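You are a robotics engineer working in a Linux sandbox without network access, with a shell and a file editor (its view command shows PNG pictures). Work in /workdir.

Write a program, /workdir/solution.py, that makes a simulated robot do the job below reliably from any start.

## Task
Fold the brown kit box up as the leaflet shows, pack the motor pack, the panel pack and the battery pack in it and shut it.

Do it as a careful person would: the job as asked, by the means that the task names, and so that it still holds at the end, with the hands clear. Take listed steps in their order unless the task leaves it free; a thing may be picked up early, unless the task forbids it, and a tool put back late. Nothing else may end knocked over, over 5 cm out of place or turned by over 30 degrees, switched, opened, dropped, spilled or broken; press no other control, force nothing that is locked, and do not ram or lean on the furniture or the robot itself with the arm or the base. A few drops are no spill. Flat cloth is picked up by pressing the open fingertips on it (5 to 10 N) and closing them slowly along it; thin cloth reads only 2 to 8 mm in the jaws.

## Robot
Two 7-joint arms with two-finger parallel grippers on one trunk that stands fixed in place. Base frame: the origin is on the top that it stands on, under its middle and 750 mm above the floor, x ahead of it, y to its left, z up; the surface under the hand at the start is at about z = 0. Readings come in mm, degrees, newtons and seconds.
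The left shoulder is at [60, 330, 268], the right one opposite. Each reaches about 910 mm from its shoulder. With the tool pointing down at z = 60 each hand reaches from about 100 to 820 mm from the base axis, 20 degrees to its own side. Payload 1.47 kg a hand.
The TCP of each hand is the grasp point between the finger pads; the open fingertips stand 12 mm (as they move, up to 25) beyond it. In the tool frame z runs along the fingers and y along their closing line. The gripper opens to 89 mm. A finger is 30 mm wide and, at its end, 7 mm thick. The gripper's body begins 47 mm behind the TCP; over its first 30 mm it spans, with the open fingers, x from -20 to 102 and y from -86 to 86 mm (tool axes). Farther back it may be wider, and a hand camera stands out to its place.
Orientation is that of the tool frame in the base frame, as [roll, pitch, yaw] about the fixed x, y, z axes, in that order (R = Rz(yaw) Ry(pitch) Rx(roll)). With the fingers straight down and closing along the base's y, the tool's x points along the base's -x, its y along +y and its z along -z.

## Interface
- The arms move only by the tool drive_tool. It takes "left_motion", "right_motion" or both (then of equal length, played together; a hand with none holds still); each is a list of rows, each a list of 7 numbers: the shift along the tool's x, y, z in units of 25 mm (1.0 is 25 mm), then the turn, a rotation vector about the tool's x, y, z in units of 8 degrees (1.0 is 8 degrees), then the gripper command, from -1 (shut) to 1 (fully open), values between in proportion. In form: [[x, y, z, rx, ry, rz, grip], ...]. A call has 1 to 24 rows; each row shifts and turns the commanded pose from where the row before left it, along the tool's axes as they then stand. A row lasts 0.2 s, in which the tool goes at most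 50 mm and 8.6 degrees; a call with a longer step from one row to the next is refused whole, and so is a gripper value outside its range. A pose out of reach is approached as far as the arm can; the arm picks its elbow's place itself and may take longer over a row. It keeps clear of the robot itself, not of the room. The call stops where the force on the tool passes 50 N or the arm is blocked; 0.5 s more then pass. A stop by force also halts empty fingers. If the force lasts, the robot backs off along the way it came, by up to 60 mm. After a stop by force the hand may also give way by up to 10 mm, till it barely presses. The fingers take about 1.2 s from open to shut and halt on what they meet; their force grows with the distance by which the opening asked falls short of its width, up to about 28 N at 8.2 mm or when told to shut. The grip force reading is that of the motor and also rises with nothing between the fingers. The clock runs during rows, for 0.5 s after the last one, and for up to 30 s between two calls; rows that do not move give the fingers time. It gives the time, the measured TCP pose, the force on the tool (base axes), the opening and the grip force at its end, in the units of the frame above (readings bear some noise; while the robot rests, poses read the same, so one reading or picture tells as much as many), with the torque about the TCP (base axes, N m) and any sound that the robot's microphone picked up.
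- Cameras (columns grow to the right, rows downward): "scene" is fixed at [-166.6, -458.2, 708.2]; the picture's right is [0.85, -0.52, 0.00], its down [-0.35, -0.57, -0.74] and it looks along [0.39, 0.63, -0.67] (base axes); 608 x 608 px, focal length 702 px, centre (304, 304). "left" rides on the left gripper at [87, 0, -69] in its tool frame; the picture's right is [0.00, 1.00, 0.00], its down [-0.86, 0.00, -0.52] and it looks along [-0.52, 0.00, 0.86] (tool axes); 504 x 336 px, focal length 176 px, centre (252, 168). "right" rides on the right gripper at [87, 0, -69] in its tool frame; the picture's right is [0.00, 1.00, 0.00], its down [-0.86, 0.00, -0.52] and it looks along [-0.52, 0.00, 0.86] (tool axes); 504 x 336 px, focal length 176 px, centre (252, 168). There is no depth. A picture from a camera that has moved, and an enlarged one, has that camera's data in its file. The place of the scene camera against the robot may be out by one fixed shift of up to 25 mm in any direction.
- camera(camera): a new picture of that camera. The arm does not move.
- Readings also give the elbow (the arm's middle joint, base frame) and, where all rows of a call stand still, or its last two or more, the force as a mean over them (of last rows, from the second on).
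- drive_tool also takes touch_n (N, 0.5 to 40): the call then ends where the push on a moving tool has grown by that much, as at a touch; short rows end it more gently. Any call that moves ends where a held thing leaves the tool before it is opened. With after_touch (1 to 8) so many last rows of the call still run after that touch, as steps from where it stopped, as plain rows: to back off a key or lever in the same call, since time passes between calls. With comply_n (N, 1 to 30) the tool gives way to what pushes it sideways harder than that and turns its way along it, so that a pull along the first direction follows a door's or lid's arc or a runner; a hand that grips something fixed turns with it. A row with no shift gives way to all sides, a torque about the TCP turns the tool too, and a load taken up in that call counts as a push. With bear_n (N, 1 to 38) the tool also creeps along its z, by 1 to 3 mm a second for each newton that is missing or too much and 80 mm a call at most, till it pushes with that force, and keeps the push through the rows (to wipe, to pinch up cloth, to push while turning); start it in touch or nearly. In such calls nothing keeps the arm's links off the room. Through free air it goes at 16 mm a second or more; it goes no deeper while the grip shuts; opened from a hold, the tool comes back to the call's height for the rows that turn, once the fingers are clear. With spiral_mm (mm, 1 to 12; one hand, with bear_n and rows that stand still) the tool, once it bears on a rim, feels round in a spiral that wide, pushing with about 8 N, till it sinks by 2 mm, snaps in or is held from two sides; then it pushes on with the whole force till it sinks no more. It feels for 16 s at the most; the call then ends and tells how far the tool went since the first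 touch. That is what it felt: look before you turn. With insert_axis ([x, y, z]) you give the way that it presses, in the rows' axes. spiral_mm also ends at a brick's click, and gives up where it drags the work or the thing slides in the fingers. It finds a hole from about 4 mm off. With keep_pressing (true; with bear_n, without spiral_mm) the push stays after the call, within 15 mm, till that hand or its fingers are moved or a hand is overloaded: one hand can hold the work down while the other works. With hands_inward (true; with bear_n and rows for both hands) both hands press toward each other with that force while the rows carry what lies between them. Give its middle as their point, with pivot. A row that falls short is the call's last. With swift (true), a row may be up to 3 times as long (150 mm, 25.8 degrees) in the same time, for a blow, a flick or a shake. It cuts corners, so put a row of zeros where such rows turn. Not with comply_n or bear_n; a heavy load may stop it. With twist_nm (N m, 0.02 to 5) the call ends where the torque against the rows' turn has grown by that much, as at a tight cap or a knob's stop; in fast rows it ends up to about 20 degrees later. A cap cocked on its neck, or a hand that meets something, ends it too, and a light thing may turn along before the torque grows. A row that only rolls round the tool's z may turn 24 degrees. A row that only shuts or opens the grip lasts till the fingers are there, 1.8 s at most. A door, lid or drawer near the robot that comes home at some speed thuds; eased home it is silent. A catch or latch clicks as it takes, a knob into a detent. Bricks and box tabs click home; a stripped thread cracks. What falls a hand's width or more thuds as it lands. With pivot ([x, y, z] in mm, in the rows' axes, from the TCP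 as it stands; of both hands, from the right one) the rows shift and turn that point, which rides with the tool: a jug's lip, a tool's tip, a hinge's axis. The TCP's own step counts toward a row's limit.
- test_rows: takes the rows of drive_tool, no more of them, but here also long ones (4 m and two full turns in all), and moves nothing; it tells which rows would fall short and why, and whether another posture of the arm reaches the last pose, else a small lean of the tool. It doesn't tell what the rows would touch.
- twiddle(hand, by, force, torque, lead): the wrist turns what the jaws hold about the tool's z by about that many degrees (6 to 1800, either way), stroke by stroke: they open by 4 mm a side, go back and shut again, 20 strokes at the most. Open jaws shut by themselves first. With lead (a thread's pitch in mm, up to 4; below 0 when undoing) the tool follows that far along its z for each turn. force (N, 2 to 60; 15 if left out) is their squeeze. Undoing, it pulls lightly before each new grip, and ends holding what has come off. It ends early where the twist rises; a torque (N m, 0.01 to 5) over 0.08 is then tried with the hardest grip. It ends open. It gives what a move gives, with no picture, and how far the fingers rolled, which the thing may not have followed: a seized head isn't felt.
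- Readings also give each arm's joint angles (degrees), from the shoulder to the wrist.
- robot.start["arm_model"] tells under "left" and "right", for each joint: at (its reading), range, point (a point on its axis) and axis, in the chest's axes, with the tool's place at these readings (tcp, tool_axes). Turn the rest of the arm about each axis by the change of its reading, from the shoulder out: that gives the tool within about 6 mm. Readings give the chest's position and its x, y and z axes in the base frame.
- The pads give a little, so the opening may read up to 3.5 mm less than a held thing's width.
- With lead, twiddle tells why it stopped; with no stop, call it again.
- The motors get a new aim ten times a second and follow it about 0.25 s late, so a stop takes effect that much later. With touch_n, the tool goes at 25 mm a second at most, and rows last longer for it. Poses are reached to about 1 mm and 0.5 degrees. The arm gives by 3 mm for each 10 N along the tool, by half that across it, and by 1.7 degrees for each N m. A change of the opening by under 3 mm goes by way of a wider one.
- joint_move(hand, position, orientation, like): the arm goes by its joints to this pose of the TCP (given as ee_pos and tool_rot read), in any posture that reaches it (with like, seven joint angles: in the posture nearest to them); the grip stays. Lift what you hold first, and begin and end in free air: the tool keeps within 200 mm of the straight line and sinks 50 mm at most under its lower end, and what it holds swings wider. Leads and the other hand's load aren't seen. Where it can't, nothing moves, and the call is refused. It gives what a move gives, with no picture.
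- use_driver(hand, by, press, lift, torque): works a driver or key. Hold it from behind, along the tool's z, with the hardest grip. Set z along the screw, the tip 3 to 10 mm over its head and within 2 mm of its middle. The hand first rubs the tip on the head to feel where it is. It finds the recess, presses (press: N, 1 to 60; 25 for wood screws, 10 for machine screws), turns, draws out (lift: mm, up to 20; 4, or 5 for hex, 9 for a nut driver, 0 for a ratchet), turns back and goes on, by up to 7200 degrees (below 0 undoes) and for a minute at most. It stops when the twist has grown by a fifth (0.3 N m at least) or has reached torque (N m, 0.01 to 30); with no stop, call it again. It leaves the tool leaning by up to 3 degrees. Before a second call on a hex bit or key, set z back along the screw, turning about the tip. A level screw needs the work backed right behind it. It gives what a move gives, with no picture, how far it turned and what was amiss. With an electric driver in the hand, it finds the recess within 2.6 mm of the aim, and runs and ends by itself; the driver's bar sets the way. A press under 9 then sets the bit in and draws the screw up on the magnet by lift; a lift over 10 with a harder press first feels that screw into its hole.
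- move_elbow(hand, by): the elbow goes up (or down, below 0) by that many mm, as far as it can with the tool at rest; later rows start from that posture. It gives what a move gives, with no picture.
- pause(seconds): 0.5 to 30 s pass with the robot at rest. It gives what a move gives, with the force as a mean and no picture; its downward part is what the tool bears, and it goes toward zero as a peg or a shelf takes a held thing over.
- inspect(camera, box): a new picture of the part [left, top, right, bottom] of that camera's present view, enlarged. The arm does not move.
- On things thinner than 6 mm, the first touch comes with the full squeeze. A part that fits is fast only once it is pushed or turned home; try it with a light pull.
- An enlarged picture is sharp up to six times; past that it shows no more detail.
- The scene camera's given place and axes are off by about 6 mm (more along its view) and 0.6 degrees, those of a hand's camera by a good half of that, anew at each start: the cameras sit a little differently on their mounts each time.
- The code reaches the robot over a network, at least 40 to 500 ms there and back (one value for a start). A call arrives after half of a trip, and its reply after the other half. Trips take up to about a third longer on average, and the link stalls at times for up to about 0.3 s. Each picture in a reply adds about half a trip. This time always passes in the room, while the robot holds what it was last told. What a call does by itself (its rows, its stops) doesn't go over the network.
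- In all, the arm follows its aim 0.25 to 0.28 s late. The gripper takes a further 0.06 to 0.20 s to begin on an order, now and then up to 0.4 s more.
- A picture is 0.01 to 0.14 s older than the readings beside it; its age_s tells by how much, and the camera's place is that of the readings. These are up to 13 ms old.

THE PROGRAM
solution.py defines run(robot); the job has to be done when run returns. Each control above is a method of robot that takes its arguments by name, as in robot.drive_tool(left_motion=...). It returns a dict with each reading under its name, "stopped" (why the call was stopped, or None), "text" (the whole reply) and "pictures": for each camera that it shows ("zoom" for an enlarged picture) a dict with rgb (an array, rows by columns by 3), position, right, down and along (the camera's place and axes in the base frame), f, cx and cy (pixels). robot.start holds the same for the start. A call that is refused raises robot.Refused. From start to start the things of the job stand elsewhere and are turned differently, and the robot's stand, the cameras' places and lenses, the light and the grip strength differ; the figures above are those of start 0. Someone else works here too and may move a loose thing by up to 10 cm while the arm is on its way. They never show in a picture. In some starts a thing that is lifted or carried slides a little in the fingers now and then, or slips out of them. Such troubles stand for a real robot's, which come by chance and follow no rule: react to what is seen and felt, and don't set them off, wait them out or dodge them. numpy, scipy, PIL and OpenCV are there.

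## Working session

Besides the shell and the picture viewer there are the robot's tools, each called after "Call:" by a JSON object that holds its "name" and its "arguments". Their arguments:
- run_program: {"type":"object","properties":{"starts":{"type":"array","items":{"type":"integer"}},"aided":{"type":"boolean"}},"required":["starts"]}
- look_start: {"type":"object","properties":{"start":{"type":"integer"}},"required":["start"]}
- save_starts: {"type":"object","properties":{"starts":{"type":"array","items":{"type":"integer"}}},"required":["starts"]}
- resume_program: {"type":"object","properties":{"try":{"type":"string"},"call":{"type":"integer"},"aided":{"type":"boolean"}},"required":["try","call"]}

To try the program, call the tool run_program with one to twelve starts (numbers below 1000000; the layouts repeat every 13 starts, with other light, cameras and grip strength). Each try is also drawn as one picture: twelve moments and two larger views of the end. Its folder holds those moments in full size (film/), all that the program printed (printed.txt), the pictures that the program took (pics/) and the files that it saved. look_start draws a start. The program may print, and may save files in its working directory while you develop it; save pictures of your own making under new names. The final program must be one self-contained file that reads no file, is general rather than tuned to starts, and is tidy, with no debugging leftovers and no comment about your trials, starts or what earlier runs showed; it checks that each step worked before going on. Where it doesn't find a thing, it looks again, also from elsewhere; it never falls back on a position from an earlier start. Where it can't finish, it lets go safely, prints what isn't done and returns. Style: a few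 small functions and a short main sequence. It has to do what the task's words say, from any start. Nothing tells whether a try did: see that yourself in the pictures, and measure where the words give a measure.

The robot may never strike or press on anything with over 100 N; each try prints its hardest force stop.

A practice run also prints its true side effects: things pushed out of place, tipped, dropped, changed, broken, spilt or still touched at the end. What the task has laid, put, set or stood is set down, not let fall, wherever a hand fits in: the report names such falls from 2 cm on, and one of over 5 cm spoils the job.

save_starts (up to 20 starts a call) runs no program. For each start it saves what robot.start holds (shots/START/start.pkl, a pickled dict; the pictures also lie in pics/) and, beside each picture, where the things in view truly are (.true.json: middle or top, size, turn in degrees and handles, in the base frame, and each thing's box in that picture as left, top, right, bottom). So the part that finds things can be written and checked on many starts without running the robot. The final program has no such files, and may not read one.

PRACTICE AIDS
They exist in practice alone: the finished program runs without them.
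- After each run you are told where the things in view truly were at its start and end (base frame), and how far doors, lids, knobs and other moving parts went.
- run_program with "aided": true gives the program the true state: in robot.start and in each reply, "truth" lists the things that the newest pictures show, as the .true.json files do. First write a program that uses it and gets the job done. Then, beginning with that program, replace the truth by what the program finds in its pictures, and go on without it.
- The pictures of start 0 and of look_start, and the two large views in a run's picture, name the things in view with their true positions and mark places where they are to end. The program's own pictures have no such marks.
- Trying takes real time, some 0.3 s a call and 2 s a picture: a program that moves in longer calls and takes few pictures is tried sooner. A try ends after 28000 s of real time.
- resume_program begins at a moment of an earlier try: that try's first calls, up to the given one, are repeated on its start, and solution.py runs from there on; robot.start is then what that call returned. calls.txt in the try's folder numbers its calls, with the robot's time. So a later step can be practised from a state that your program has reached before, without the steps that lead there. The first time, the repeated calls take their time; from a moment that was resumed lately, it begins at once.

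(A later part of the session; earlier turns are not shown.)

```bash
cd /workdir; cat dev/base.py; cat dev/lid.py
```

```text
PARK, PARK_JOINTS = (290, 330, 330), (60, -50, -40, 130, -30, 90, 45)
LOOK_JOINTS = (62, -5, 12, 125, -5, 45, -10)


def up(pose, height):
    return shifted(pose, Z * height)


def jaws(pose, opening):
    return pose[0], pose[1], opening


def about(pose, point, axis, degrees):
    swing = turn(axis, degrees)
    return point + swing @ (pose[0] - point), swing @ pose[1], pose[2]


def poke(point, normal, axes):
    """The pose in which the shut fingers touch a panel at a point; normal points at them."""
    half = axes[:, :2] @ (vec(15, 7) * np.clip(5 * normal @ axes[:, :2], -1, 1))
    return at_tip(point + half, axes, 0)


def bench(rig, point, axes, opening=0):
    """A pose given in the (mirrored) base frame, in the box's frame."""
    return rig.frame.into(Frame(mirror=rig.frame.mirror).out(at_tip(vec(*point), axes, opening)))


def spot(rig, x, y, yaw):
    return Frame(x, y * rig.frame.mirror, yaw * rig.frame.mirror, rig.frame.mirror)


def wrap(degrees):
    return (degrees + 180) % 360 - 180


def azimuth(v):
    return np.degrees(np.arctan2(v[1], v[0]))


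def arm_base(rig, hand):
    return rig.frame.axes.T @ (vec(60, 330 if rig.side[hand] == 'left' else -330, 0) - rig.frame.origin)


def route(rig, hand, pose):
    """Poses that swing round the arm's base to a pose, and never turn the camera past that base."""
    base, ahead = arm_base(rig, hand), azimuth(rig.frame.axes.T @ X)

    def polar(p, r, _):
        bearing = wrap(azimuth(p - base) - ahead) + ahead
        camera = wrap(azimuth(r[:, 0] - r[:, 2] * r[2, 0] / r[2, 2]) - bearing) + bearing
        return vec(bearing, np.hypot(*(p - base)[:2]), p[2], camera, *np.degrees(np.arctan(r[:2, 2] / r[2, 2])))
    a, b = polar(*rig.goal(hand)), polar(*pose)
    n = int(max(abs(b - a)[[0, 3]]) // 25) + 1
    return [(base + vec(r * cos(bearing), r * sin(bearing), z), tool(X, lean_x, lean_y, camera), pose[2])
            for bearing, r, z, camera, lean_x, lean_y in np.linspace(a, b, n + 1)[1:]]


def travel(rig, hand, pose):
    rig.move(**{hand: route(rig, hand, pose)})


def approach(rig, hand, pose, clear=60, then=()):
    """Sets the jaws, goes over the pose and comes straight down on it."""
    here = jaws(rig.goal(hand), pose[2])
    rig.move(**{hand: [here, *route(rig, hand, up(pose, max(clear, here[0][2] - pose[0][2]))), pose, *then]})


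def hover(rig, hand, pose, height):
    """Stops over a pose, to see that the box has stayed where it was."""
    approach(rig, hand, up(pose, height), 0)
    look(rig)


def lean_on(rig, hand, way, force, stiffness):
    """Pushes that way till the push is that hard."""
    for _ in range(7):
        push = -rig.force(hand) @ way
        if push > force - 1.5:
            st(rig, 'lean', hand, 1)
            return
        step = max(1, (force - push) / stiffness)
        rig.press(hand, way * step)
        stiffness = np.clip((-rig.force(hand) @ way - push) / step, 2.2, 6)
    if -rig.force(hand) @ way < force / 2:
        raise Failed('the card gives way')


def hold(rig, hand, point, axes, force=23, against=0 * Z):
    """Presses the card down with the shut fingertips, braced against a coming push."""
    pose = at_tip(vec(*point), axes, 0)
    hover(rig, hand, pose, 62)
    rig.move(**{hand: [up(pose, 13)]})
    if rig.move(options={'touch_n': 3}, **{hand: [up(pose, -6)]}):
        raise Failed('there is nothing to hold down')
    for _ in range(7):
        wrong = rig.force(hand) - force * (Z + 0.3 * against)
        if abs(wrong).max() < 2.5:
            break
        rig.press(hand, wrong / vec(2.8, 2.8, 4.5))
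    st(rig, 'hold', hand, 1)


def let_go(rig, hand, height=90):
    """Takes the load off without dragging the card, and rises."""
    here = jaws(rig.pose(hand), rig.goal(hand)[2])
    rig.move(**{hand: [here, up(here, 3), up(here, 25), up(here, height)]})


def pinch(rig, hand, point, axes, opening=50, clear=70, layers=1):
    pose = at_tip(vec(*point), axes, 0)
    hover(rig, hand, jaws(pose, opening), clear)
    rig.move(**{hand: [jaws(pose, opening), pose, pose, pose]})
    st(rig, 'pinched', hand, 1)
    check_card(rig, hand, layers)


def check_card(rig, hand, layers=1):
    if not 3 * layers - 2 < rig.pose(hand)[2] < 3 * layers + 5:
        raise Failed('the jaws missed the card')


def unpinch(rig, hand, opening=40, height=80):
    pose = jaws(rig.goal(hand), opening)
    rig.move(**{hand: [pose, pose, up(pose, height)]})


def go_home(rig):
    """N out of the way; F over the box, where its camera sees all of it."""
    homes = {'N': (bench(rig, PARK, tool(X), WIDE), PARK_JOINTS),
             'F': (bench(rig, (np.clip(rig.frame.origin[0], 130, 190), 70, 220), tool(Y, 0, -18), WIDE), LOOK_JOINTS)}
    if (rig.frame.axes @ (rig.goal('F')[0] - rig.goal('N')[0]))[0] > 30:
        rig.move(F=[up(rig.goal('F'), max(0, 160 - rig.goal('F')[0][2]))])
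        make_room(rig)
    for hand, (home, joints) in homes.items():
        here = rig.goal(hand)
        if np.linalg.norm(here[0] - home[0]) > 20 or abs(here[1] - home[1]).max() > 0.2:
            here = up(here, max(0, home[0][2] - 100 - here[0][2]))
            rig.move(**{hand: [here]})
            travel(rig, hand, home)
        st(rig, 'home', hand, 1)
        if abs(rig.joints(hand) - joints).max() > 30:
            rig.swing(hand, home, joints)
            st(rig, 'reset', hand, 1)


def make_room(rig):
    travel(rig, 'F', bench(rig, (275, -230, 230), tool(X), WIDE))


def back_off(rig):
    """Eases off whatever the hands hold or press, and lifts them clear."""
    rig.carrying = False
    for hand in 'NF':
        here = rig.pose(hand)
        if here[0][2] < 200:
            loose = jaws(here, min(WIDE, here[2] + 12))
            for pose in (loose, shifted(loose, -20 * here[1][:, 2]), shifted(loose, -80 * here[1][:, 2])):
                with suppress(Failed):
                    rig.move(step=10, **{hand: [pose, pose]})


class Panel:
    """A panel that lies flat; the pad of the outer finger lifts it by its free edge."""

    def __init__(self, rig, hand, name, hinge, out, length, camera, lean=(0, 0)):
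        self.rig, self.hand, self.hinge, self.out, self.length = rig, hand, hinge, out, length
        self.angle, self.high = rig.angle[name], 0
        self.axes = lambda outward: tool(camera, *(outward * out[:2] + lean))

    def go(self, *poses, **more):
        self.rig.move(**{self.hand: list(poses)}, **more)

    def point(self, angle, r):
        return self.hinge + self.out * (r * cos(angle) + 1.5 * sin(angle)) + Z * (r * sin(angle) - 1.5 * cos(angle))

    def edge(self, angle, inward=0, down=0, opening=45):
        return at_tip(self.point(angle, self.length) - self.out * inward - Z * down, self.axes(5), opening, self.out)

    def face(self, angle, opening=24):
        return at_tip(self.point(angle, self.length - 11), self.axes(15), opening, self.out)

    def crack(self, force=14, first=30):
        """Lifts the edge by friction till the crease gives and the panel stays off the table."""
        rig, hand, edge = self.rig, self.hand, self.edge
        start = up(edge(0, -9), 15 * abs(self.axes(5)[2, 0]))
        approach(rig, hand, up(start, 8), 50, [up(start, 3), up(start, -2)])
        st(rig, 'table', hand, 1)
        high = self.high = rig.pose(hand)[0][2] - edge(0)[0][2]
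        self.go(edge(0, -9, -high), edge(0, 7, -high), step=4)
        if rig.force(hand) @ self.out < 2.5:
            log('no edge')
            return
        lean_on(rig, hand, -self.out, force, 2.2)
        more = (edge(0)[0] - rig.goal(hand)[0]) @ self.out
        off = (edge(0)[0] - rig.pose(hand)[0]) @ self.out - 1.5
        log('  high %.1f off %.1f more %.1f' % (high, off, more))
        self.hinge = self.hinge - self.out * off
        self.go(*[edge(a, more, -high) for a in np.linspace(0, first, 6)[1:]])
        st(rig, 'first', hand)
        if rig.force(hand) @ self.out < 4:
            raise Failed('the edge slipped off the pad')
        off = (edge(first)[0] - rig.pose(hand)[0]) @ self.out - 3
        log('  off %.1f' % off)
        self.hinge = self.hinge - self.out * off
        self.go(edge(first, -2), edge(15, -4, -high), edge(10, -5, -high), edge(10, -5, min(7, self.length * sin(10)) - high))
        st(rig, 'released', hand)

    def fold(self, top=162, force=0):
        """Folds it well past upright, since it springs back about half the way."""
        if self.angle < 25:
            self.crack()
        else:
            approach(self.rig, self.hand, self.edge(12, -3, 3, 80))
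        self.go(*[self.edge(a, 2.5, np.interp(a, [12, 30, 50, 80], [7 - self.high, 7, 7, 11]), 45 if a < 55 else 34) for a in np.arange(12, 81, 6)],
                *[self.face(a) for a in [*range(90, top, 8), top, top]])
        st(self.rig, 'folded', self.hand, 1)
        if force:
            lean_on(self.rig, self.hand, -Z, force, 2.6)
        self.go(*[self.face(a) for a in range(top - 12, 70, -12)], self.face(70, 40), up(self.face(70, 40), 70))
        st(self.rig, 'left', self.hand)


def fold_ear(rig, hand, side, end, axes, start=None, z=14):
    """Sweeps an ear round till it lies along its side wall; axes gives the tool's axes at an angle."""
    def at(angle, off=0):
        along, normal = vec(-side * sin(angle), end * cos(angle), 0), vec(side * cos(angle), end * sin(angle), 0)
        return poke(vec(side * 98, end * 68.2, z) + along * np.interp(angle, [20, 60], [30, 38]) + normal * (1.5 + off),
                    normal, axes(angle))
    start = start or [at(0, 18)]
    approach(rig, hand, start[0], 55)
    rig.move(step=10, **{hand: [*start, at(0)]})
    st(rig, 'beside', hand, 1)
    rig.move(**{hand: [at(a) for a in [*range(10, 61, 10), *range(72, 150, 12), 152, 152]]})
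    st(rig, 'ear in', hand, 1)
    rig.move(**{hand: [*[at(a) for a in range(135, 55, -15)], up(at(60), 55)]})
    st(rig, 'ear out', hand)
def near_wing(rig):
    make_room(rig)
    hold(rig, 'N', (60, 186, 3), tool(X, 8), against=X)
    travel(rig, 'F', at_tip(vec(-50, 0, 130), tool(Y, 0, -15), 45))
    rig.move(F=[at_tip(vec(-90, 130, 120), tool(Y, 0, -15), 45)])
    Panel(rig, 'F', 'near wing', vec(-92, 190, 1.5), -X, 40, Y, (0, -15)).fold(178, 10)
    let_go(rig, 'N')


def far_wing(rig):
    hold(rig, 'F', (-55, 186, 3), tool(-X, -5), against=-X)
    Panel(rig, 'N', 'far wing', vec(92, 190, 1.5), X, 40, -Y).fold(178, 10)
    let_go(rig, 'F')


def fold_flap(rig):
    hold(rig, 'F', (40, 132, 3), tool(X, 0, -8), against=-Y)
    Panel(rig, 'N', 'flap', vec(55, 252.6, 1.5), Y, 39.9, X, (12, 0)).fold({65:125,77:147,92:175}[rig.R])
    let_go(rig, 'F')


def slope(angle):
    return vec(0, cos(angle), sin(angle))


def lid_point(angle, r, off=1.5):
    """A point on the lid's outer face; the back wall takes the first 90 degrees."""
    return BACK + 48.2 * slope(min(angle, 90)) + r * slope(angle) + off * slope(angle - 90) + X * 50


def behind_lid(angle, opening):
    """N's pose behind the lid's free edge: with open jaws the rear finger pushes, else both."""
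    down = np.interp(angle, [12, 45, 90], [5, 12, 34])
    axes = tool(X, np.interp(angle, [50, 80], [12, 4]))
    return at_tip(lid_point(angle, 132.7) - Z * down, axes, opening, Y, 0 if opening else -7)


def raise_lid(rig, start, opening):
    approach(rig, 'N', shifted(behind_lid(start, opening), Y * 16), 70)
    st(rig, 'behind', 'N', 1)
    rig.move(step=15, N=[behind_lid(a, opening) for a in [*range(start, 90, 6), 90]])
    st(rig, 'upright')


def back_wall(rig):
    hold(rig, 'F', (-40, -25, 3), tool(X, 0, -5), 15)
    if rig.angle['back wall'] < 12:
        pinch(rig, 'N', (55, 252.6, 14), tool(X, 12), 56, 60)
        start = rig.goal('N')

        def at(angle):
            taut = Z * min(8, angle)
            return shifted(about(start, vec(0, 252.6, 1.5), X, max(0, angle + rig.R - 115) * .9), 180.9 * (slope(angle) - Y) + taut)
        rig.move(step=20, N=[at(a) for a in range(5, 66, 5)])
        st(rig, 'lifted', 'NF')
        rig.move(N=[at(a) for a in range(60, 19, -8)])
        unpinch(rig, 'N', 80, 60)
        st(rig, 'let go', 'N')
    raise_lid(rig, 12, 80)
    rig.move(N=[shifted(behind_lid(90, 80), -4 * Y)] * 8)
    st(rig, 'held', 'N')
    rig.move(step=20, N=[*[behind_lid(a, 80) for a in range(84, 29, -6)], *[shifted(behind_lid(30, 80), vec(0, 16, z)) for z in (0, 120)]])
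    let_go(rig, 'F')


def on_lid(angle, r, x=0, deep=0):
    """N's shut fingers on the lid, at r from its crease."""
    lean = min(22, angle - 90, max(0, 178 - angle))
    return at_tip(lid_point(angle, r, 1.5 - deep) + X * x, tool(X, 6, lean), 0, -Y, 7)


def on_flap(angle, flap, x, camera, r=22):
    point = lid_point(angle, 132.7, 0) + r * slope(angle + flap) + 1.5 * slope(angle + flap - 90)
    return at_tip(point + X * (x - 50), tool(camera, 0, -23), 0, Y, 7)


def leave_wall(rig):
    here = jaws(rig.pose('F'), 0)
    rig.move(F=[here, up(here, 5), shifted(here, vec(0, -26, 10)), shifted(here, vec(0, -32, 35))])
    st(rig, 'F gone', 'NF', 1)


def press_home(rig):
    let_go(rig, 'N', 60)
    st(rig, 'free', 'N')
    top = at_tip(vec(20, -35, 51), tool(X), 0)
    approach(rig, 'N', up(top, 35), 20)
    rig.move(options={'touch_n': 12}, N=[up(top, -4)])
    st(rig, 'home', 'N')
    let_go(rig, 'N')


def shut_lid(rig):
    log('VARIANT', rig.variant, rig.R)
    (shut_s if rig.variant[0] == 'S' else shut_h)(rig, int(rig.variant[1:]))


def shut_s(rig, r):
    hold(rig, 'F', (45, -69, 55), tool(-X, 0, -23), 12)
    raise_lid(rig, 30, 0)
    rig.move(step=15, N=[on_lid(a, np.interp(a, [90, 114], [98, r])) for a in range(94, 115, 4)])
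    st(rig, '114')
    rig.move(step=15, N=[on_lid(a, r) for a in range(120, 145, 6)])
    st(rig, 'over', 'NF', 1)
    leave_wall(rig)
    rig.move(step=10, N=[on_lid(149, r), on_lid(154, r, 0, .5)], F=[on_flap(154, 35, 45, -X)])
    st(rig, '154')
    for a, f in ((154, 60), (154, 85), (155, 108), (160, 108), (164, 104), (167, 100)):
        rig.move(step=6, N=[on_lid(a, r, 0, np.interp(f, [60, 100], [.5, 2]))], F=[on_flap(a, f, 45, -X)])
        st(rig, f'{a} {f}')
    rig.move(step=3, N=[on_lid(171, r, 0, 3)])
    st(rig, '171')
    rig.move(step=15, F=[shifted(rig.goal('F'), vec(0, y, z)) for y, z in ((-15, 2), (-45, 30))])
    st(rig, 'F off')
    rig.move(step=3, N=[on_lid(177, r, 0, 2)])
    st(rig, '177', 'N')
    make_room(rig)
    press_home(rig)


def shut_h(rig, r):
    hold(rig, 'F', (-20, -69, 55), tool(X, 0, -23), 12)
    raise_lid(rig, 30, 0)
    rig.move(step=15, N=[on_lid(a, np.interp(a, [90, 114], [98, r]), np.interp(a, [90, 114], [0, 15])) for a in range(94, 115, 4)])
    st(rig, '114')
    rig.move(step=15, N=[on_lid(a, r, 15) for a in range(120, 145, 6)])
    st(rig, 'over', 'NF', 1)
    leave_wall(rig)
    rig.move(F=[shifted(on_flap(144, 30, -20, X), -20 * Y), on_flap(144, 30, -20, X)])
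    rig.move(step=6, F=[on_flap(144, f, -20, X) for f in (50, 70, 92)])
    st(rig, 'taken', 'NF', 1)
    here = jaws(rig.pose('N'), 0)
    brace = at_tip(vec(-20, 73, 25), tool(X, 5), 0, -Y, 7)
    rig.move(step=8, N=[shifted(here, vec(0, 10, 14))])
    st(rig, 'N gone')
    rig.move(N=[shifted(brace, vec(50, 30, 75)), shifted(brace, vec(0, 30, 0))])
    rig.move(step=6, N=[brace])
    st(rig, 'braced', 'NF', 1)
    for a, f in ((150, 100), (156, 108), (160, 108), (164, 104), (167, 100)):
        rig.move(step=6, F=[on_flap(a, f, -20, X)])
        st(rig, f'{a} {f}')
    rig.move(step=15, F=[shifted(rig.goal('F'), vec(0, y, z)) for y, z in ((-15, 0), (-45, 30))])
    st(rig, 'F off')
    make_room(rig)
    rig.move(N=[shifted(brace, 10 * Y)])
    press_home(rig)
```

```bash
cd /workdir; cat dev/tray.py; cat dev/packs.py; cat dev/main.py; cat dev/dbg.py dev/dbg2.py
```

```text
FLAT, TRAY, EARS, LID, PACKING = (108, 146, 0), (188, 148, 7), (185, 58, 0), (166, -20, 0), (186, 43, 0)
ROLLED = {'front wall': 89, 'wall top': 87, 'inner wall': 92, 'far side': 90, 'near side': 90, 'far front ear': 90, 'near front ear': 90}
BACK = vec(0, 71.7, 1.5)         # on the crease between floor and back wall


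def drag_blank(rig, way):
    """Slides the flat blank with a finger on its floor."""
    far = np.linalg.norm(way)
    way = way / far * min(1.15 * far + 3, 190)
    point = np.clip(bench(rig, (135, 60, 0), tool(X))[0] - way, (-70, -50, 3), (70, 50, 3))
    hold(rig, 'F', point, tool(Y, 0, 14 * max(0, unit(way)[1])), 10)
    here, askew = rig.goal('F'), np.clip(wrap(rig.frame.yaw) * rig.frame.mirror, -far / 6, far / 6)
    rig.move(step=6, F=[shifted(about(here, point, Z, -askew), way)])
    st(rig, 'dragged', 'F')
    let_go(rig, 'F', 60)


def carry(rig, to):
    """Slides the box by a wall; toward the packs' board its front is lifted on the way."""
    hand, tilt = 'F', 6 * (to == LID)
    if rig.angle['near side'] < 45:
        pinch(rig, hand, (96.3, 0, 14), tool(Y), 60)
    elif rig.angle['back wall'] > 18:
        pinch(rig, hand, (20, -68, 30), tool(X), 36, layers=3)
    else:
        hand = 'N'
        make_room(rig)
        pinch(rig, hand, (96.3, 25, 14), tool(-Y), 40)
    here, new = rig.goal(hand), spot(rig, *to)
    raised = about(here, BACK, X, -tilt)
    rig.move(step=15, **{hand: [raised, rig.frame.into(new.out(raised)), rig.frame.into(new.out(here))]})
    rig.frame, rig.angle['floor'] = new, tilt / 4
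    st(rig, 'carried', hand, 1)
    unpinch(rig, hand, 36, 90)


def bring(rig, place):
    """Gets the box to the place where the next step has room."""
    for _ in range(6):
        there = spot(rig, *place)
        way = rig.frame.axes.T @ (there.origin - rig.frame.origin)
        flat = rig.angle['far side'] < 45
        log('bring', way, wrap(there.yaw - rig.frame.yaw))
        if np.linalg.norm(way) < 13 and (place == FLAT or abs(wrap(there.yaw - rig.frame.yaw)) < 5):
            return
        if flat:
            attempt(rig, drag_blank, way)
        else:
            attempt(rig, carry, place)
        look_round(rig)
    raise Failed('the box does not slide to its place')


def check_side(rig, side):
    look(rig, {side + ' side': 74, side + ' front ear': -11, side + ' back ear': -11})
    if rig.angle[side + ' side'] < 55:
        raise Failed(f'the {side} side does not stand')


def far_side(rig):
    yaw = wrap(rig.frame.yaw) * rig.frame.mirror
    point, axes, _ = bench(rig, (44, 112, 120), tool(-X, -6, -10, min(yaw, 0)))
    travel(rig, 'F', bench(rig, (250, 0, 180), tool(Y), 45))
    rig.swing('N', bench(rig, (330, 330, 330), tool(-Y)), [0, -20, 0, 120, 0, 70, -90])
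    rig.move(N=[bench(rig, (220, 170, 226), tool(-X, spin=45)), (point, axes, 0)])
    hold(rig, 'N', (*(point + axes[:, 2] * tip_length(0))[:2], 3), axes, against=-X)
    if rig.angle['far side'] < 55:
        Panel(rig, 'F', 'far side', vec(96.3, -10, 1.5), X, 48.7, Y).fold()
        check_side(rig, 'far')
    fold_ear(rig, 'F', 1, -1, lambda a: tool(Y, 8), [at_tip(vec(139, -110, 14), tool(Y, 8), 0)])
    let_go(rig, 'N', 120)
    rig.move(F=[at_tip(vec(130, -130, 160), tool(Y), 45)])
    rig.move(N=[bench(rig, (220, 170, 226), tool(-X, spin=45)), bench(rig, (330, 330, 330), tool(-Y))])


def near_side(rig):
    make_room(rig)
    hold(rig, 'N', (55, 5, 3), tool(X, 10, spin=20), against=X)
    travel(rig, 'F', at_tip(vec(-30, -150, 130), tool(Y), 45))
    rig.move(F=[at_tip(vec(-90, -40, 120), tool(Y), 45)])
    if rig.angle['near side'] < 55:
        Panel(rig, 'F', 'near side', vec(-96.3, -5, 1.5), -X, 48.7, Y).fold()
        check_side(rig, 'near')
    fold_ear(rig, 'F', -1, -1, lambda a: tool(Y, np.interp(a, [60, 110], [-12, 6]), np.interp(a, [25, 45, 65, 80], [20, 10, 2, 0])),
             [at_tip(vec(*p), tool(Y, -12, 20), 0) for p in ((-130, -75, 45), (-122, -78, 14), (-114, -100, 14))])
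    let_go(rig, 'N')


def front_wall(rig):
    travel(rig, 'F', at_tip(vec(55, -160, 120), tool(-X), 45))
    hold(rig, 'N', (66, 42, 3), tool(X, 8), against=Y)
    off = 0

    def edge(angle, r, wall=0):
        slope = lambda a: vec(0, -cos(a), sin(a))
        return vec(55, off - 71.5, 1.5) + 47.8 * slope(wall) + 7 * slope((angle + wall) / 2) + r * slope(angle)

    def pad(angle, r, down=0, opening=45):
        return at_tip(edge(angle, r) - Z * down, tool(-X, 0, -5), opening, -Y)

    def grip(wall, opening=0):
        return jaws(at_tip(edge(90, 24, wall), tool(-X), 0), opening)
    start = pad(0, 55.7, 1.5)
    rig.move(F=[up(start, 8), up(start, 3), start])
    rig.move(step=4, F=[pad(0, 41.7, 1.5)])
    st(rig, 'at edge', 'F')
    if rig.force('F')[1] < -2.5:
        lean_on(rig, 'F', Y, 13, 2.2)
        more = rig.goal('F')[0][1] - rig.pose('F')[0][1] + 1.5
        off = rig.pose('F')[0][1] - pad(0, 48.7)[0][1] - 1.5
        log('off', off, 'more', more)
        rig.move(F=[pad(a, 48.7 - more * np.interp(a, [20, 65], [1, .55]), 1.5) for a in (5, 12, 22, 33, 44, 55, 66)])
        st(rig, 'curled', 'F')
        rig.move(F=[pad(50, 56), pad(30, 56), pad(0, 56, -2)])
        st(rig, 'released', 'F')
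    rig.move(F=[pad(a, 47.5, np.interp(a, [50, 80], [9, 16]), np.interp(a, [50, 80], [45, 20])) for a in np.arange(14, 91, 7.6)])
    rig.move(F=[grip(0)] * 3)
    st(rig, 'pinched', 'F')
    check_card(rig, 'F')
    rig.move(F=[grip(a) for a in range(8, 89, 8)])
    st(rig, 'up', 'F')
    rig.move(F=[grip(75), grip(60), grip(60, 40), shifted(grip(60, 40), vec(0, -15, 70))])
    st(rig, 'back', 'F')
    let_go(rig, 'N')


def roll_wall(rig):
    travel(rig, 'F', at_tip(vec(-36, -150, 160), tool(Y), 0))
    pinch(rig, 'N', (96.3, 35, 14), tool(Y))

    def go(tag, *steps, step=10):
        rig.move(step=step, F=[at_tip(vec(-36, y - 15, z), tool(Y, lean), opening, X) for y, z, opening, lean in steps])
        st(rig, tag, 'F')
    go('before', (-165, 130, 0, 0), (-165, 55, 0, 0), step=40)
    go('up', (-110, 58, 0, 0), (-80, 64, 0, 0), (-62, 65, 20, 0), step=12)
    go('astride', *[(-60, 64, 89, 0)] * 3, (-59, 62, 89, -16))
    go('side in', (-58, 61, 80, -17), (-58, 60, 72, -18), (-58, 59, 65, -18))
    go('press', (-55, 56, 64, -16), (-52, 52, 63, -13), (-51, 48, 63, -11), step=2)
    unpinch(rig, 'N', 30, 70)
    lock_tabs(rig)
    unpinch(rig, 'N', 30, 80)
    rig.move(F=[up(rig.goal('F'), 14)])
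    unpinch(rig, 'F', 89, 70)


def lock_tabs(rig):

    def astride(y, z, gap=2):
        return at_tip(vec(55, y, z), tool(X), y + 73 + gap, Y)

    def on_wall(angle, r, gap=2):
        return astride(-65 + r * sin(angle) - 1.5 * cos(angle), 50 + r * cos(angle) + 1.5 * sin(angle), gap)
    travel(rig, 'N', up(on_wall(80, 38, 10), 70))
    rig.angle.update(ROLLED)
    look(rig, {'wall top': 40, 'inner wall': 46})
    approach(rig, 'N', on_wall(80, 38, 10), 50)
    rig.move(step=5, N=[on_wall(a, r) for a, r in ((100, 38), (115, 39), (130, 40), (140, 42))])
    st(rig, 'roll')
    eased = jaws(up(rig.pose('F'), 3), rig.goal('F')[2])
    rig.move(F=[eased])
    rig.move(step=3, N=[astride(-37, 12), astride(-39, 5.5), astride(-46, 5.5, 0), astride(-54, 6.5, 0), astride(-62, 8, 0)])
    st(rig, 'deep')
    pose, rig.clicks = rig.goal('N'), 0
    for loose in (9.5, 8, 11, 6.5, 9.5, 8, 5):
        rig.move(N=[jaws(pose, 0), *[jaws(up(pose, 2), 0)] * 3])
        st(rig, 'squeezed')
        home = rig.pose('N')[2] < 12
        rig.move(N=[*[jaws(up(pose, 2), loose)] * 3, jaws(pose, loose)])
        st(rig, 'loose')
        if not home:
            continue
        lean_on(rig, 'F', -Z, 28, 2.6)
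        if rig.clicks >= 2:
            return
        rig.move(F=[eased])
    raise Failed('the tabs do not click')


def squeeze_ear(rig, hand, side, axes):
    """Pinches a back ear flat against its side wall, so that it stays turned in."""
    def at(angle, opening):
        point = vec(side * (96.3 - 38 * sin(angle) + 1.5 * cos(angle)), 83.2 + 38 * cos(angle) + 1.5 * sin(angle), 14)
        return at_tip(point, axes, opening, -side * X)
    arc = [at(55, 44), at(75, 44), at(95, 44), at(115, 42), at(135, 34), at(155, 23)]
    shut = at_tip(vec(side * 94, 46, 14), axes, 0)
    approach(rig, hand, arc[0], 55)
    st(rig, 'behind', hand, 1)
    rig.move(step=10, **{hand: [*arc, shut, shut, shut]})
    st(rig, 'squeezed', hand, 1)
    check_card(rig, hand, 2)
    rig.angle['far back ear' if side > 0 else 'near back ear'] = 92
    rig.move(step=10, **{hand: [jaws(shut, 23), *arc[::-1], up(arc[0], 60)]})
    st(rig, 'left', hand)


def back_ears(rig):
    hold(rig, 'F', (-50, -25, 3), tool(Y, 0, -5), 15)
    fold_ear(rig, 'N', 1, 1, lambda a: tool(-Y), z=16)
    squeeze_ear(rig, 'N', 1, tool(-Y))
    pinch(rig, 'N', (96.3, 25, 14), tool(-Y), 40)
    let_go(rig, 'F', 110)
    fold_ear(rig, 'F', -1, 1, lambda a: tool(Y, 0, np.interp(a, [30, 80], [-12, 0])), z=16)
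    squeeze_ear(rig, 'F', -1, tool(Y, 0, -8))
    unpinch(rig, 'N', 40, 90)
# size, colour (against a grey table) and place in the box
PACKS = {'motor pack': ((62, 40, 28), lambda r, g, b: (r > 2.15 * g) & (b > 0.8 * g), (-40, -24)),
         'panel pack': ((74, 52, 18), lambda r, g, b: (b > 1.25 * g) & (b > 1.35 * r), (41, -5)),
         'battery pack': ((56, 33, 19), lambda r, g, b: (r < 0.89 * g) & (b < 1.05 * g), (-40, 26))}


def fly(rig, pose):
    """Takes F to a pose; past the front of its own base it goes high and close."""
    def beyond(p):
        return (rig.frame.axes @ (p[0] - arm_base(rig, 'F')))[1] * rig.frame.mirror < 0
    here = jaws(rig.goal('F'), pose[2])
    if beyond(pose) != beyond(here):
        rig.move(F=[up(here, max(0, 220 - here[0][2]))])
        travel(rig, 'F', jaws(bench(rig, (280, -330, 200), tool(X)), pose[2]))
        travel(rig, 'F', up(pose, max(0, 180 - pose[0][2])))
    travel(rig, 'F', pose)


def grip_for(rig, pack):
    """The pose that grips a pack across its width, leaning so far that the arm has room."""
    away = pack.bottom - arm_base(rig, 'F')
    along = pack.along * np.sign(pack.along @ away)
    lean = next((a for a in range(0, 26, 2) if np.hypot(*(away + along * 248 * sin(a))[:2]) > 235), 26)
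    low = max(4 + 15 * sin(lean), pack.size[2] - 15)
    return at_tip(pack.bottom + Z * low, turn(Z, azimuth(along)) @ tool(X, lean), pack.size[1]), lean, low


def move_pack(rig, name, place):
    pack = search_pack(rig, name)
    for height in (100, 45, 45, 45):
        grip, lean, low = grip_for(rig, pack)
        fly(rig, jaws(up(grip, height), WIDE if height > 50 else pack.size[1] + 26))
        before, pack = pack, find_pack(rig, name)
        if pack is None:
            raise Failed(f'the {name} is gone')
        if height < 50 and np.linalg.norm(pack.bottom - before.bottom) < 4:
            break
    grip, lean, low = grip_for(rig, pack)
    log(name, 'lean', lean)
    rig.move(F=[jaws(up(grip, 28), pack.size[1] + 26)])
    if not rig.move(options={'touch_n': 4}, F=[jaws(grip, pack.size[1] + 26)]):
        raise Failed(f'the fingers landed on something beside the {name}')
    rig.move(F=[jaws(grip, 0)] * 3)
    st(rig, 'gripped', 'F', 1)
    if abs(rig.pose('F')[2] - pack.size[1]) > 5:
        raise Failed(f'the jaws missed the {name}')
    there = jaws(at_tip(place + Z * low, tool(X, lean), pack.size[1]), 0)
    rig.carrying = True
    rig.move(F=[up(rig.goal('F'), max(20, 66 - pack.bottom[2]))])
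    fly(rig, up(there, 66 - place[2]))
    look(rig)
    rig.move(F=[up(there, 14)])
    st(rig, 'over', 'F', 1)
    rig.move(options={'touch_n': 3}, F=[up(there, -4)])
    st(rig, 'down', 'F')
    rig.carrying = False
    unpinch(rig, 'F', pack.size[1] + 7, 110)


def clear_the_way(rig):
    """Sets aside any pack that lies where the box is to go for its lid."""
    for name in PACKS:
        pack = find_pack(rig, name)
        if pack is not None:
            corners = (pack.faces.reshape(-1, 3) @ rig.frame.axes.T + rig.frame.origin - spot(rig, *LID).origin) * vec(1, rig.frame.mirror, 1)
            if ((abs(corners[:, 0]) < 108) & (corners[:, 1] > -81)).any():
                log('in the way', name)
                move_pack(rig, name, free_place(rig))


def pack_box(rig):
    for name, (_, _, place) in PACKS.items():
        if not packed(rig, name):
            move_pack(rig, name, vec(*place, 3))
            if not packed(rig, name):
                raise Failed(f'the {name} does not lie right')


def packed(rig, name):
    pack = find_pack(rig, name)
    return pack is not None and (abs(pack.faces - vec(0, 4, 0)) < vec(94, 68, 50)).all()


def attempt(rig, action, *arguments):
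    """Tries an action; where it goes wrong, the hands back off."""
    try:
        action(rig, *arguments)
        return True
    except (Failed, rig.robot.Refused) as trouble:
        print(f'{action.__name__}: {trouble}')
        log('TROUBLE', action.__name__, trouble); st(rig, 'at', j=1)
        back_off(rig)
        return False


# each step, where the box lies for it, the angles at which it leaves the creases and the least that will do
STEPS = (
    (survey, FLAT, {}, {}),
    (far_side, FLAT, {'far side': 74, 'far front ear': 76, 'far back ear': -10}, {'far side': 55, 'far front ear': 55}),
    (near_side, TRAY, {'near side': 70, 'near front ear': 76, 'near back ear': -12}, {'near side': 55, 'near front ear': 55}),
    (front_wall, TRAY, {'front wall': 38, 'wall top': 8, 'inner wall': 22}, {'front wall': 20}),
    (roll_wall, TRAY, ROLLED, {'front wall': 78, 'inner wall': 70}),
    (back_ears, EARS, {'near back ear': 92, 'far back ear': 92}, {'near back ear': 75, 'far back ear': 75}),
    (clear_the_way, EARS, {}, {}),
    (near_wing, LID, {'near wing': 94}, {'near wing': 85}),
    (far_wing, LID, {'far wing': 94}, {'far wing': 85}),
    (fold_flap, LID, {'flap': 65}, {'flap': 48}),
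    (back_wall, LID, {'back wall': 31, 'lid': 3}, {'back wall': 18}),
    (pack_box, PACKING, {}, {}),
    (shut_lid, PACKING, {'back wall': 89, 'lid': 92, 'flap': 86}, {'back wall': 82, 'lid': 84}),
)


def achieve(rig, step, place, expected, least):
    """Does a step, and again if it goes wrong or the panels do not stand at their least angles."""
    for _ in range(2 if step is shut_lid else 4):
        bring(rig, place)
        went_well = attempt(rig, step)
        look_round(rig, expected)
        if went_well and all(rig.angle[panel] >= angle for panel, angle in least.items()):
            log('====', step.__name__, 'done, calls', rig.robot.n); st(rig, 'state', '')
            return
        log('AGAIN', step.__name__); st(rig, 'state', '')
    raise Failed(f'{step.__name__} did not work')


def run(robot):
    rig, left = Rig(robot), list(STEPS)
    try:
        find_blank(rig)
        while left:
            achieve(rig, *left[0])
            left.pop(0)
    except (Failed, robot.Refused) as trouble:
        back_off(rig)
        print(f'Stopped: {trouble}. Not done:', ', '.join(step.__name__.replace('_', ' ') for step, *_ in left))
        log('FAILED', trouble); st(rig, 'at', j=1)
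import json
np.set_printoptions(precision=1, suppress=True, linewidth=220)
_log=open('log.txt','w'); _looks=open('looks.jsonl','w')
def log(*a):
    _log.write(' '.join(str(x) for x in a)+'\n'); _log.flush()
_seen={}; _last=['']
def truth(rig):
    T={t['name'].replace('brown kit box ',''):t for t in rig.robot.truth}; _seen.update(T); return T
def true_angles(rig,T):
    m=1 if cos(_seen['brown kit box']['yaw'])>0 else -1; A={}
    for n,t in T.items():
        if 'now' in t:
            w=n.replace('lid wing','wing').replace('lid flap','flap').split()
            if w[0] in('left','right'): w[0]='far' if (w[0]=='right')==(m>0) else 'near'
            A[' '.join(w)]=t['now']
    return A
def angles(rig):
    T=truth(rig); m=rig.frame.mirror
    if 'brown kit box' not in _seen: return ''
    A=true_angles(rig,_seen); old=getattr(rig,'_A',{}); rig._A={**old}
    s=''
    for n,a in sorted(A.items()):
        if abs(a-old.get(n,0))>2.5:
            s+=f" {''.join(x[0] for x in n.split()) if ' ' in n else n}{'g' if 'wing' in n else ''}={a:.0f}"; rig._A[n]=a
    if 'brown kit box' in T:
        t=T['brown kit box']; c=rig.frame.axes.T@(vec(*t['centre'])-rig.frame.origin); dy=wrap(t['yaw']-rig.frame.yaw-(180 if m<0 else 0))
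        s+=f" box{np.round(c).astype(int)} {dy*m:.0f}"+(f" t{t['tilt']}" if t['tilt'] else '')
    return s
def st(rig,tag,hands='NF',j=False):
    if tag=='home' and j==1 and rig.pose(hands)[0][2]>200: return
    s=''
    if tag=='state': rig._A={}
    for h in hands:
        p=rig.pose(h); s+=f" {h}{p[0]} e{p[0]-rig.goal(h)[0]} F{np.round(rig.force(h)).astype(int)} o{p[2]:.0f}"
        if j: s+=f" j{np.round(rig.joints(h)).astype(int)}"
    log(tag,f"{rig.reply['time']:.0f}s",s,angles(rig))
def record(rig,tag,pics,**more):
    import inspect
    truth(rig)
    _looks.write(json.dumps(dict(tag=tag,by=[f.function for f in inspect.stack()[3:8]],time=rig.reply['time'],mirror=rig.frame.mirror,truth=_seen,
        pics={k:[float(v) for v in p['position']] for k,p in pics.items()},**more))+'\n'); _looks.flush()
class Count:
    def __init__(s,r,n=0): s.r=r; s.n=n; s.start=r.start; s.Refused=r.Refused; s.truth=r.start.get('truth',[])
    def __getattr__(s,k):
        f=getattr(s.r,k)
        def g(**a):
            s.n+=1
            r=f(**a); s.truth=r.get('truth',[]); _seen.update({t['name'].replace('brown kit box ',''):t for t in s.truth})
            for l in r.get('text','').split('\n') if k not in('camera','inspect','test_rows') else []:
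                if l and not l.startswith(('stops so','time','left_','right_','chest','left joints','right joints','head pan')) and 'changed by as much' not in l: log('   !',s.n,l.replace('; the commanded pose is now the measured one','')[:200])
            return r
        return g
_init=Rig.__init__
Rig.__init__=lambda s,r:_init(s,Count(r))


_snap,_recognise,_find_pack=snap,recognise,find_pack
def snap(rig,hand):
    v=_snap(rig,hand); record(rig,'snap',{rig.side[hand]:v.picture},angle={k:float(a) for k,a in rig.angle.items()},frame=[*map(float,rig.frame.origin[:2]),float(rig.frame.yaw)]); return v
def short(n): return (''.join(x[0] for x in n.split()) if ' ' in n else n)+('g' if 'wing' in n else '')
def recognise(rig,views,frames,expected):
    import inspect
    old=rig.frame; ok=_recognise(rig,views,frames,expected); f=rig.frame; s=''; A={}; by=inspect.stack()[1].function
    if 'brown kit box' in _seen:
        t=_seen['brown kit box']; e=f.axes.T@(f.origin-t['centre']); dy=wrap(f.yaw-t['yaw']+(180 if f.mirror<0 else 0))
        s=f"err{e[:2]} {dy:.1f}"+(' BIGERR' if (np.hypot(*e[:2])>3.5 or abs(dy)>1.5) and by!='find_blank' else ''); A=true_angles(rig,_seen)
    log('  see',by,ok,s,'moved',(old.axes.T@(f.origin-old.origin))[:2],' '.join(f"{short(n)}={rig.angle[n]:.0f}/{A.get(n,0):.0f}" for n in expected))
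    return ok
def find_pack(rig,name):
    p=_find_pack(rig,name); s=''
    if p is not None and name in _seen:
        t=_seen[name]; c=rig.frame.axes.T@(vec(*t['centre'])-rig.frame.origin)
        s=f"err{p.bottom+Z*p.size[2]/2-c} {(azimuth(rig.frame.axes@p.along)-t['yaw']+90)%180-90:.0f} tilt {t['tilt']}"
    log('  pack',name,p and p.bottom,p and (round(azimuth(p.along)),p.size[2]),s); return p

_find_blank=find_blank
def find_blank(rig):
    _find_blank(rig); c=_seen['brown kit box']['centre']
    k=int(np.argmin([np.hypot(c[0]-x,c[1]-y)+abs(wrap(w-_seen['brown kit box']['yaw'])) for x,y,w in((163,152,0),(180,150,-16),(164,-141,-12),(174,145,-12),(152,-148,-22),(175,171,-4),(120,182,175),(70,-152,-177),(151,-144,-176),(195,-161,161),(73,-180,-172),(158,107,7),(99,-163,20))]))
    rig.variant,rig.R=[('S50',65),('H70',65),('S50',65),('S50',77),('H70',65),('S40',65),('H70',77),('S50',77),('S50',92),('H70',77),('S50',65),('H70',65),('S50',65)][k]
    STEPS[9][2]['flap']=rig.R
    print(k,rig.variant,rig.R)
```

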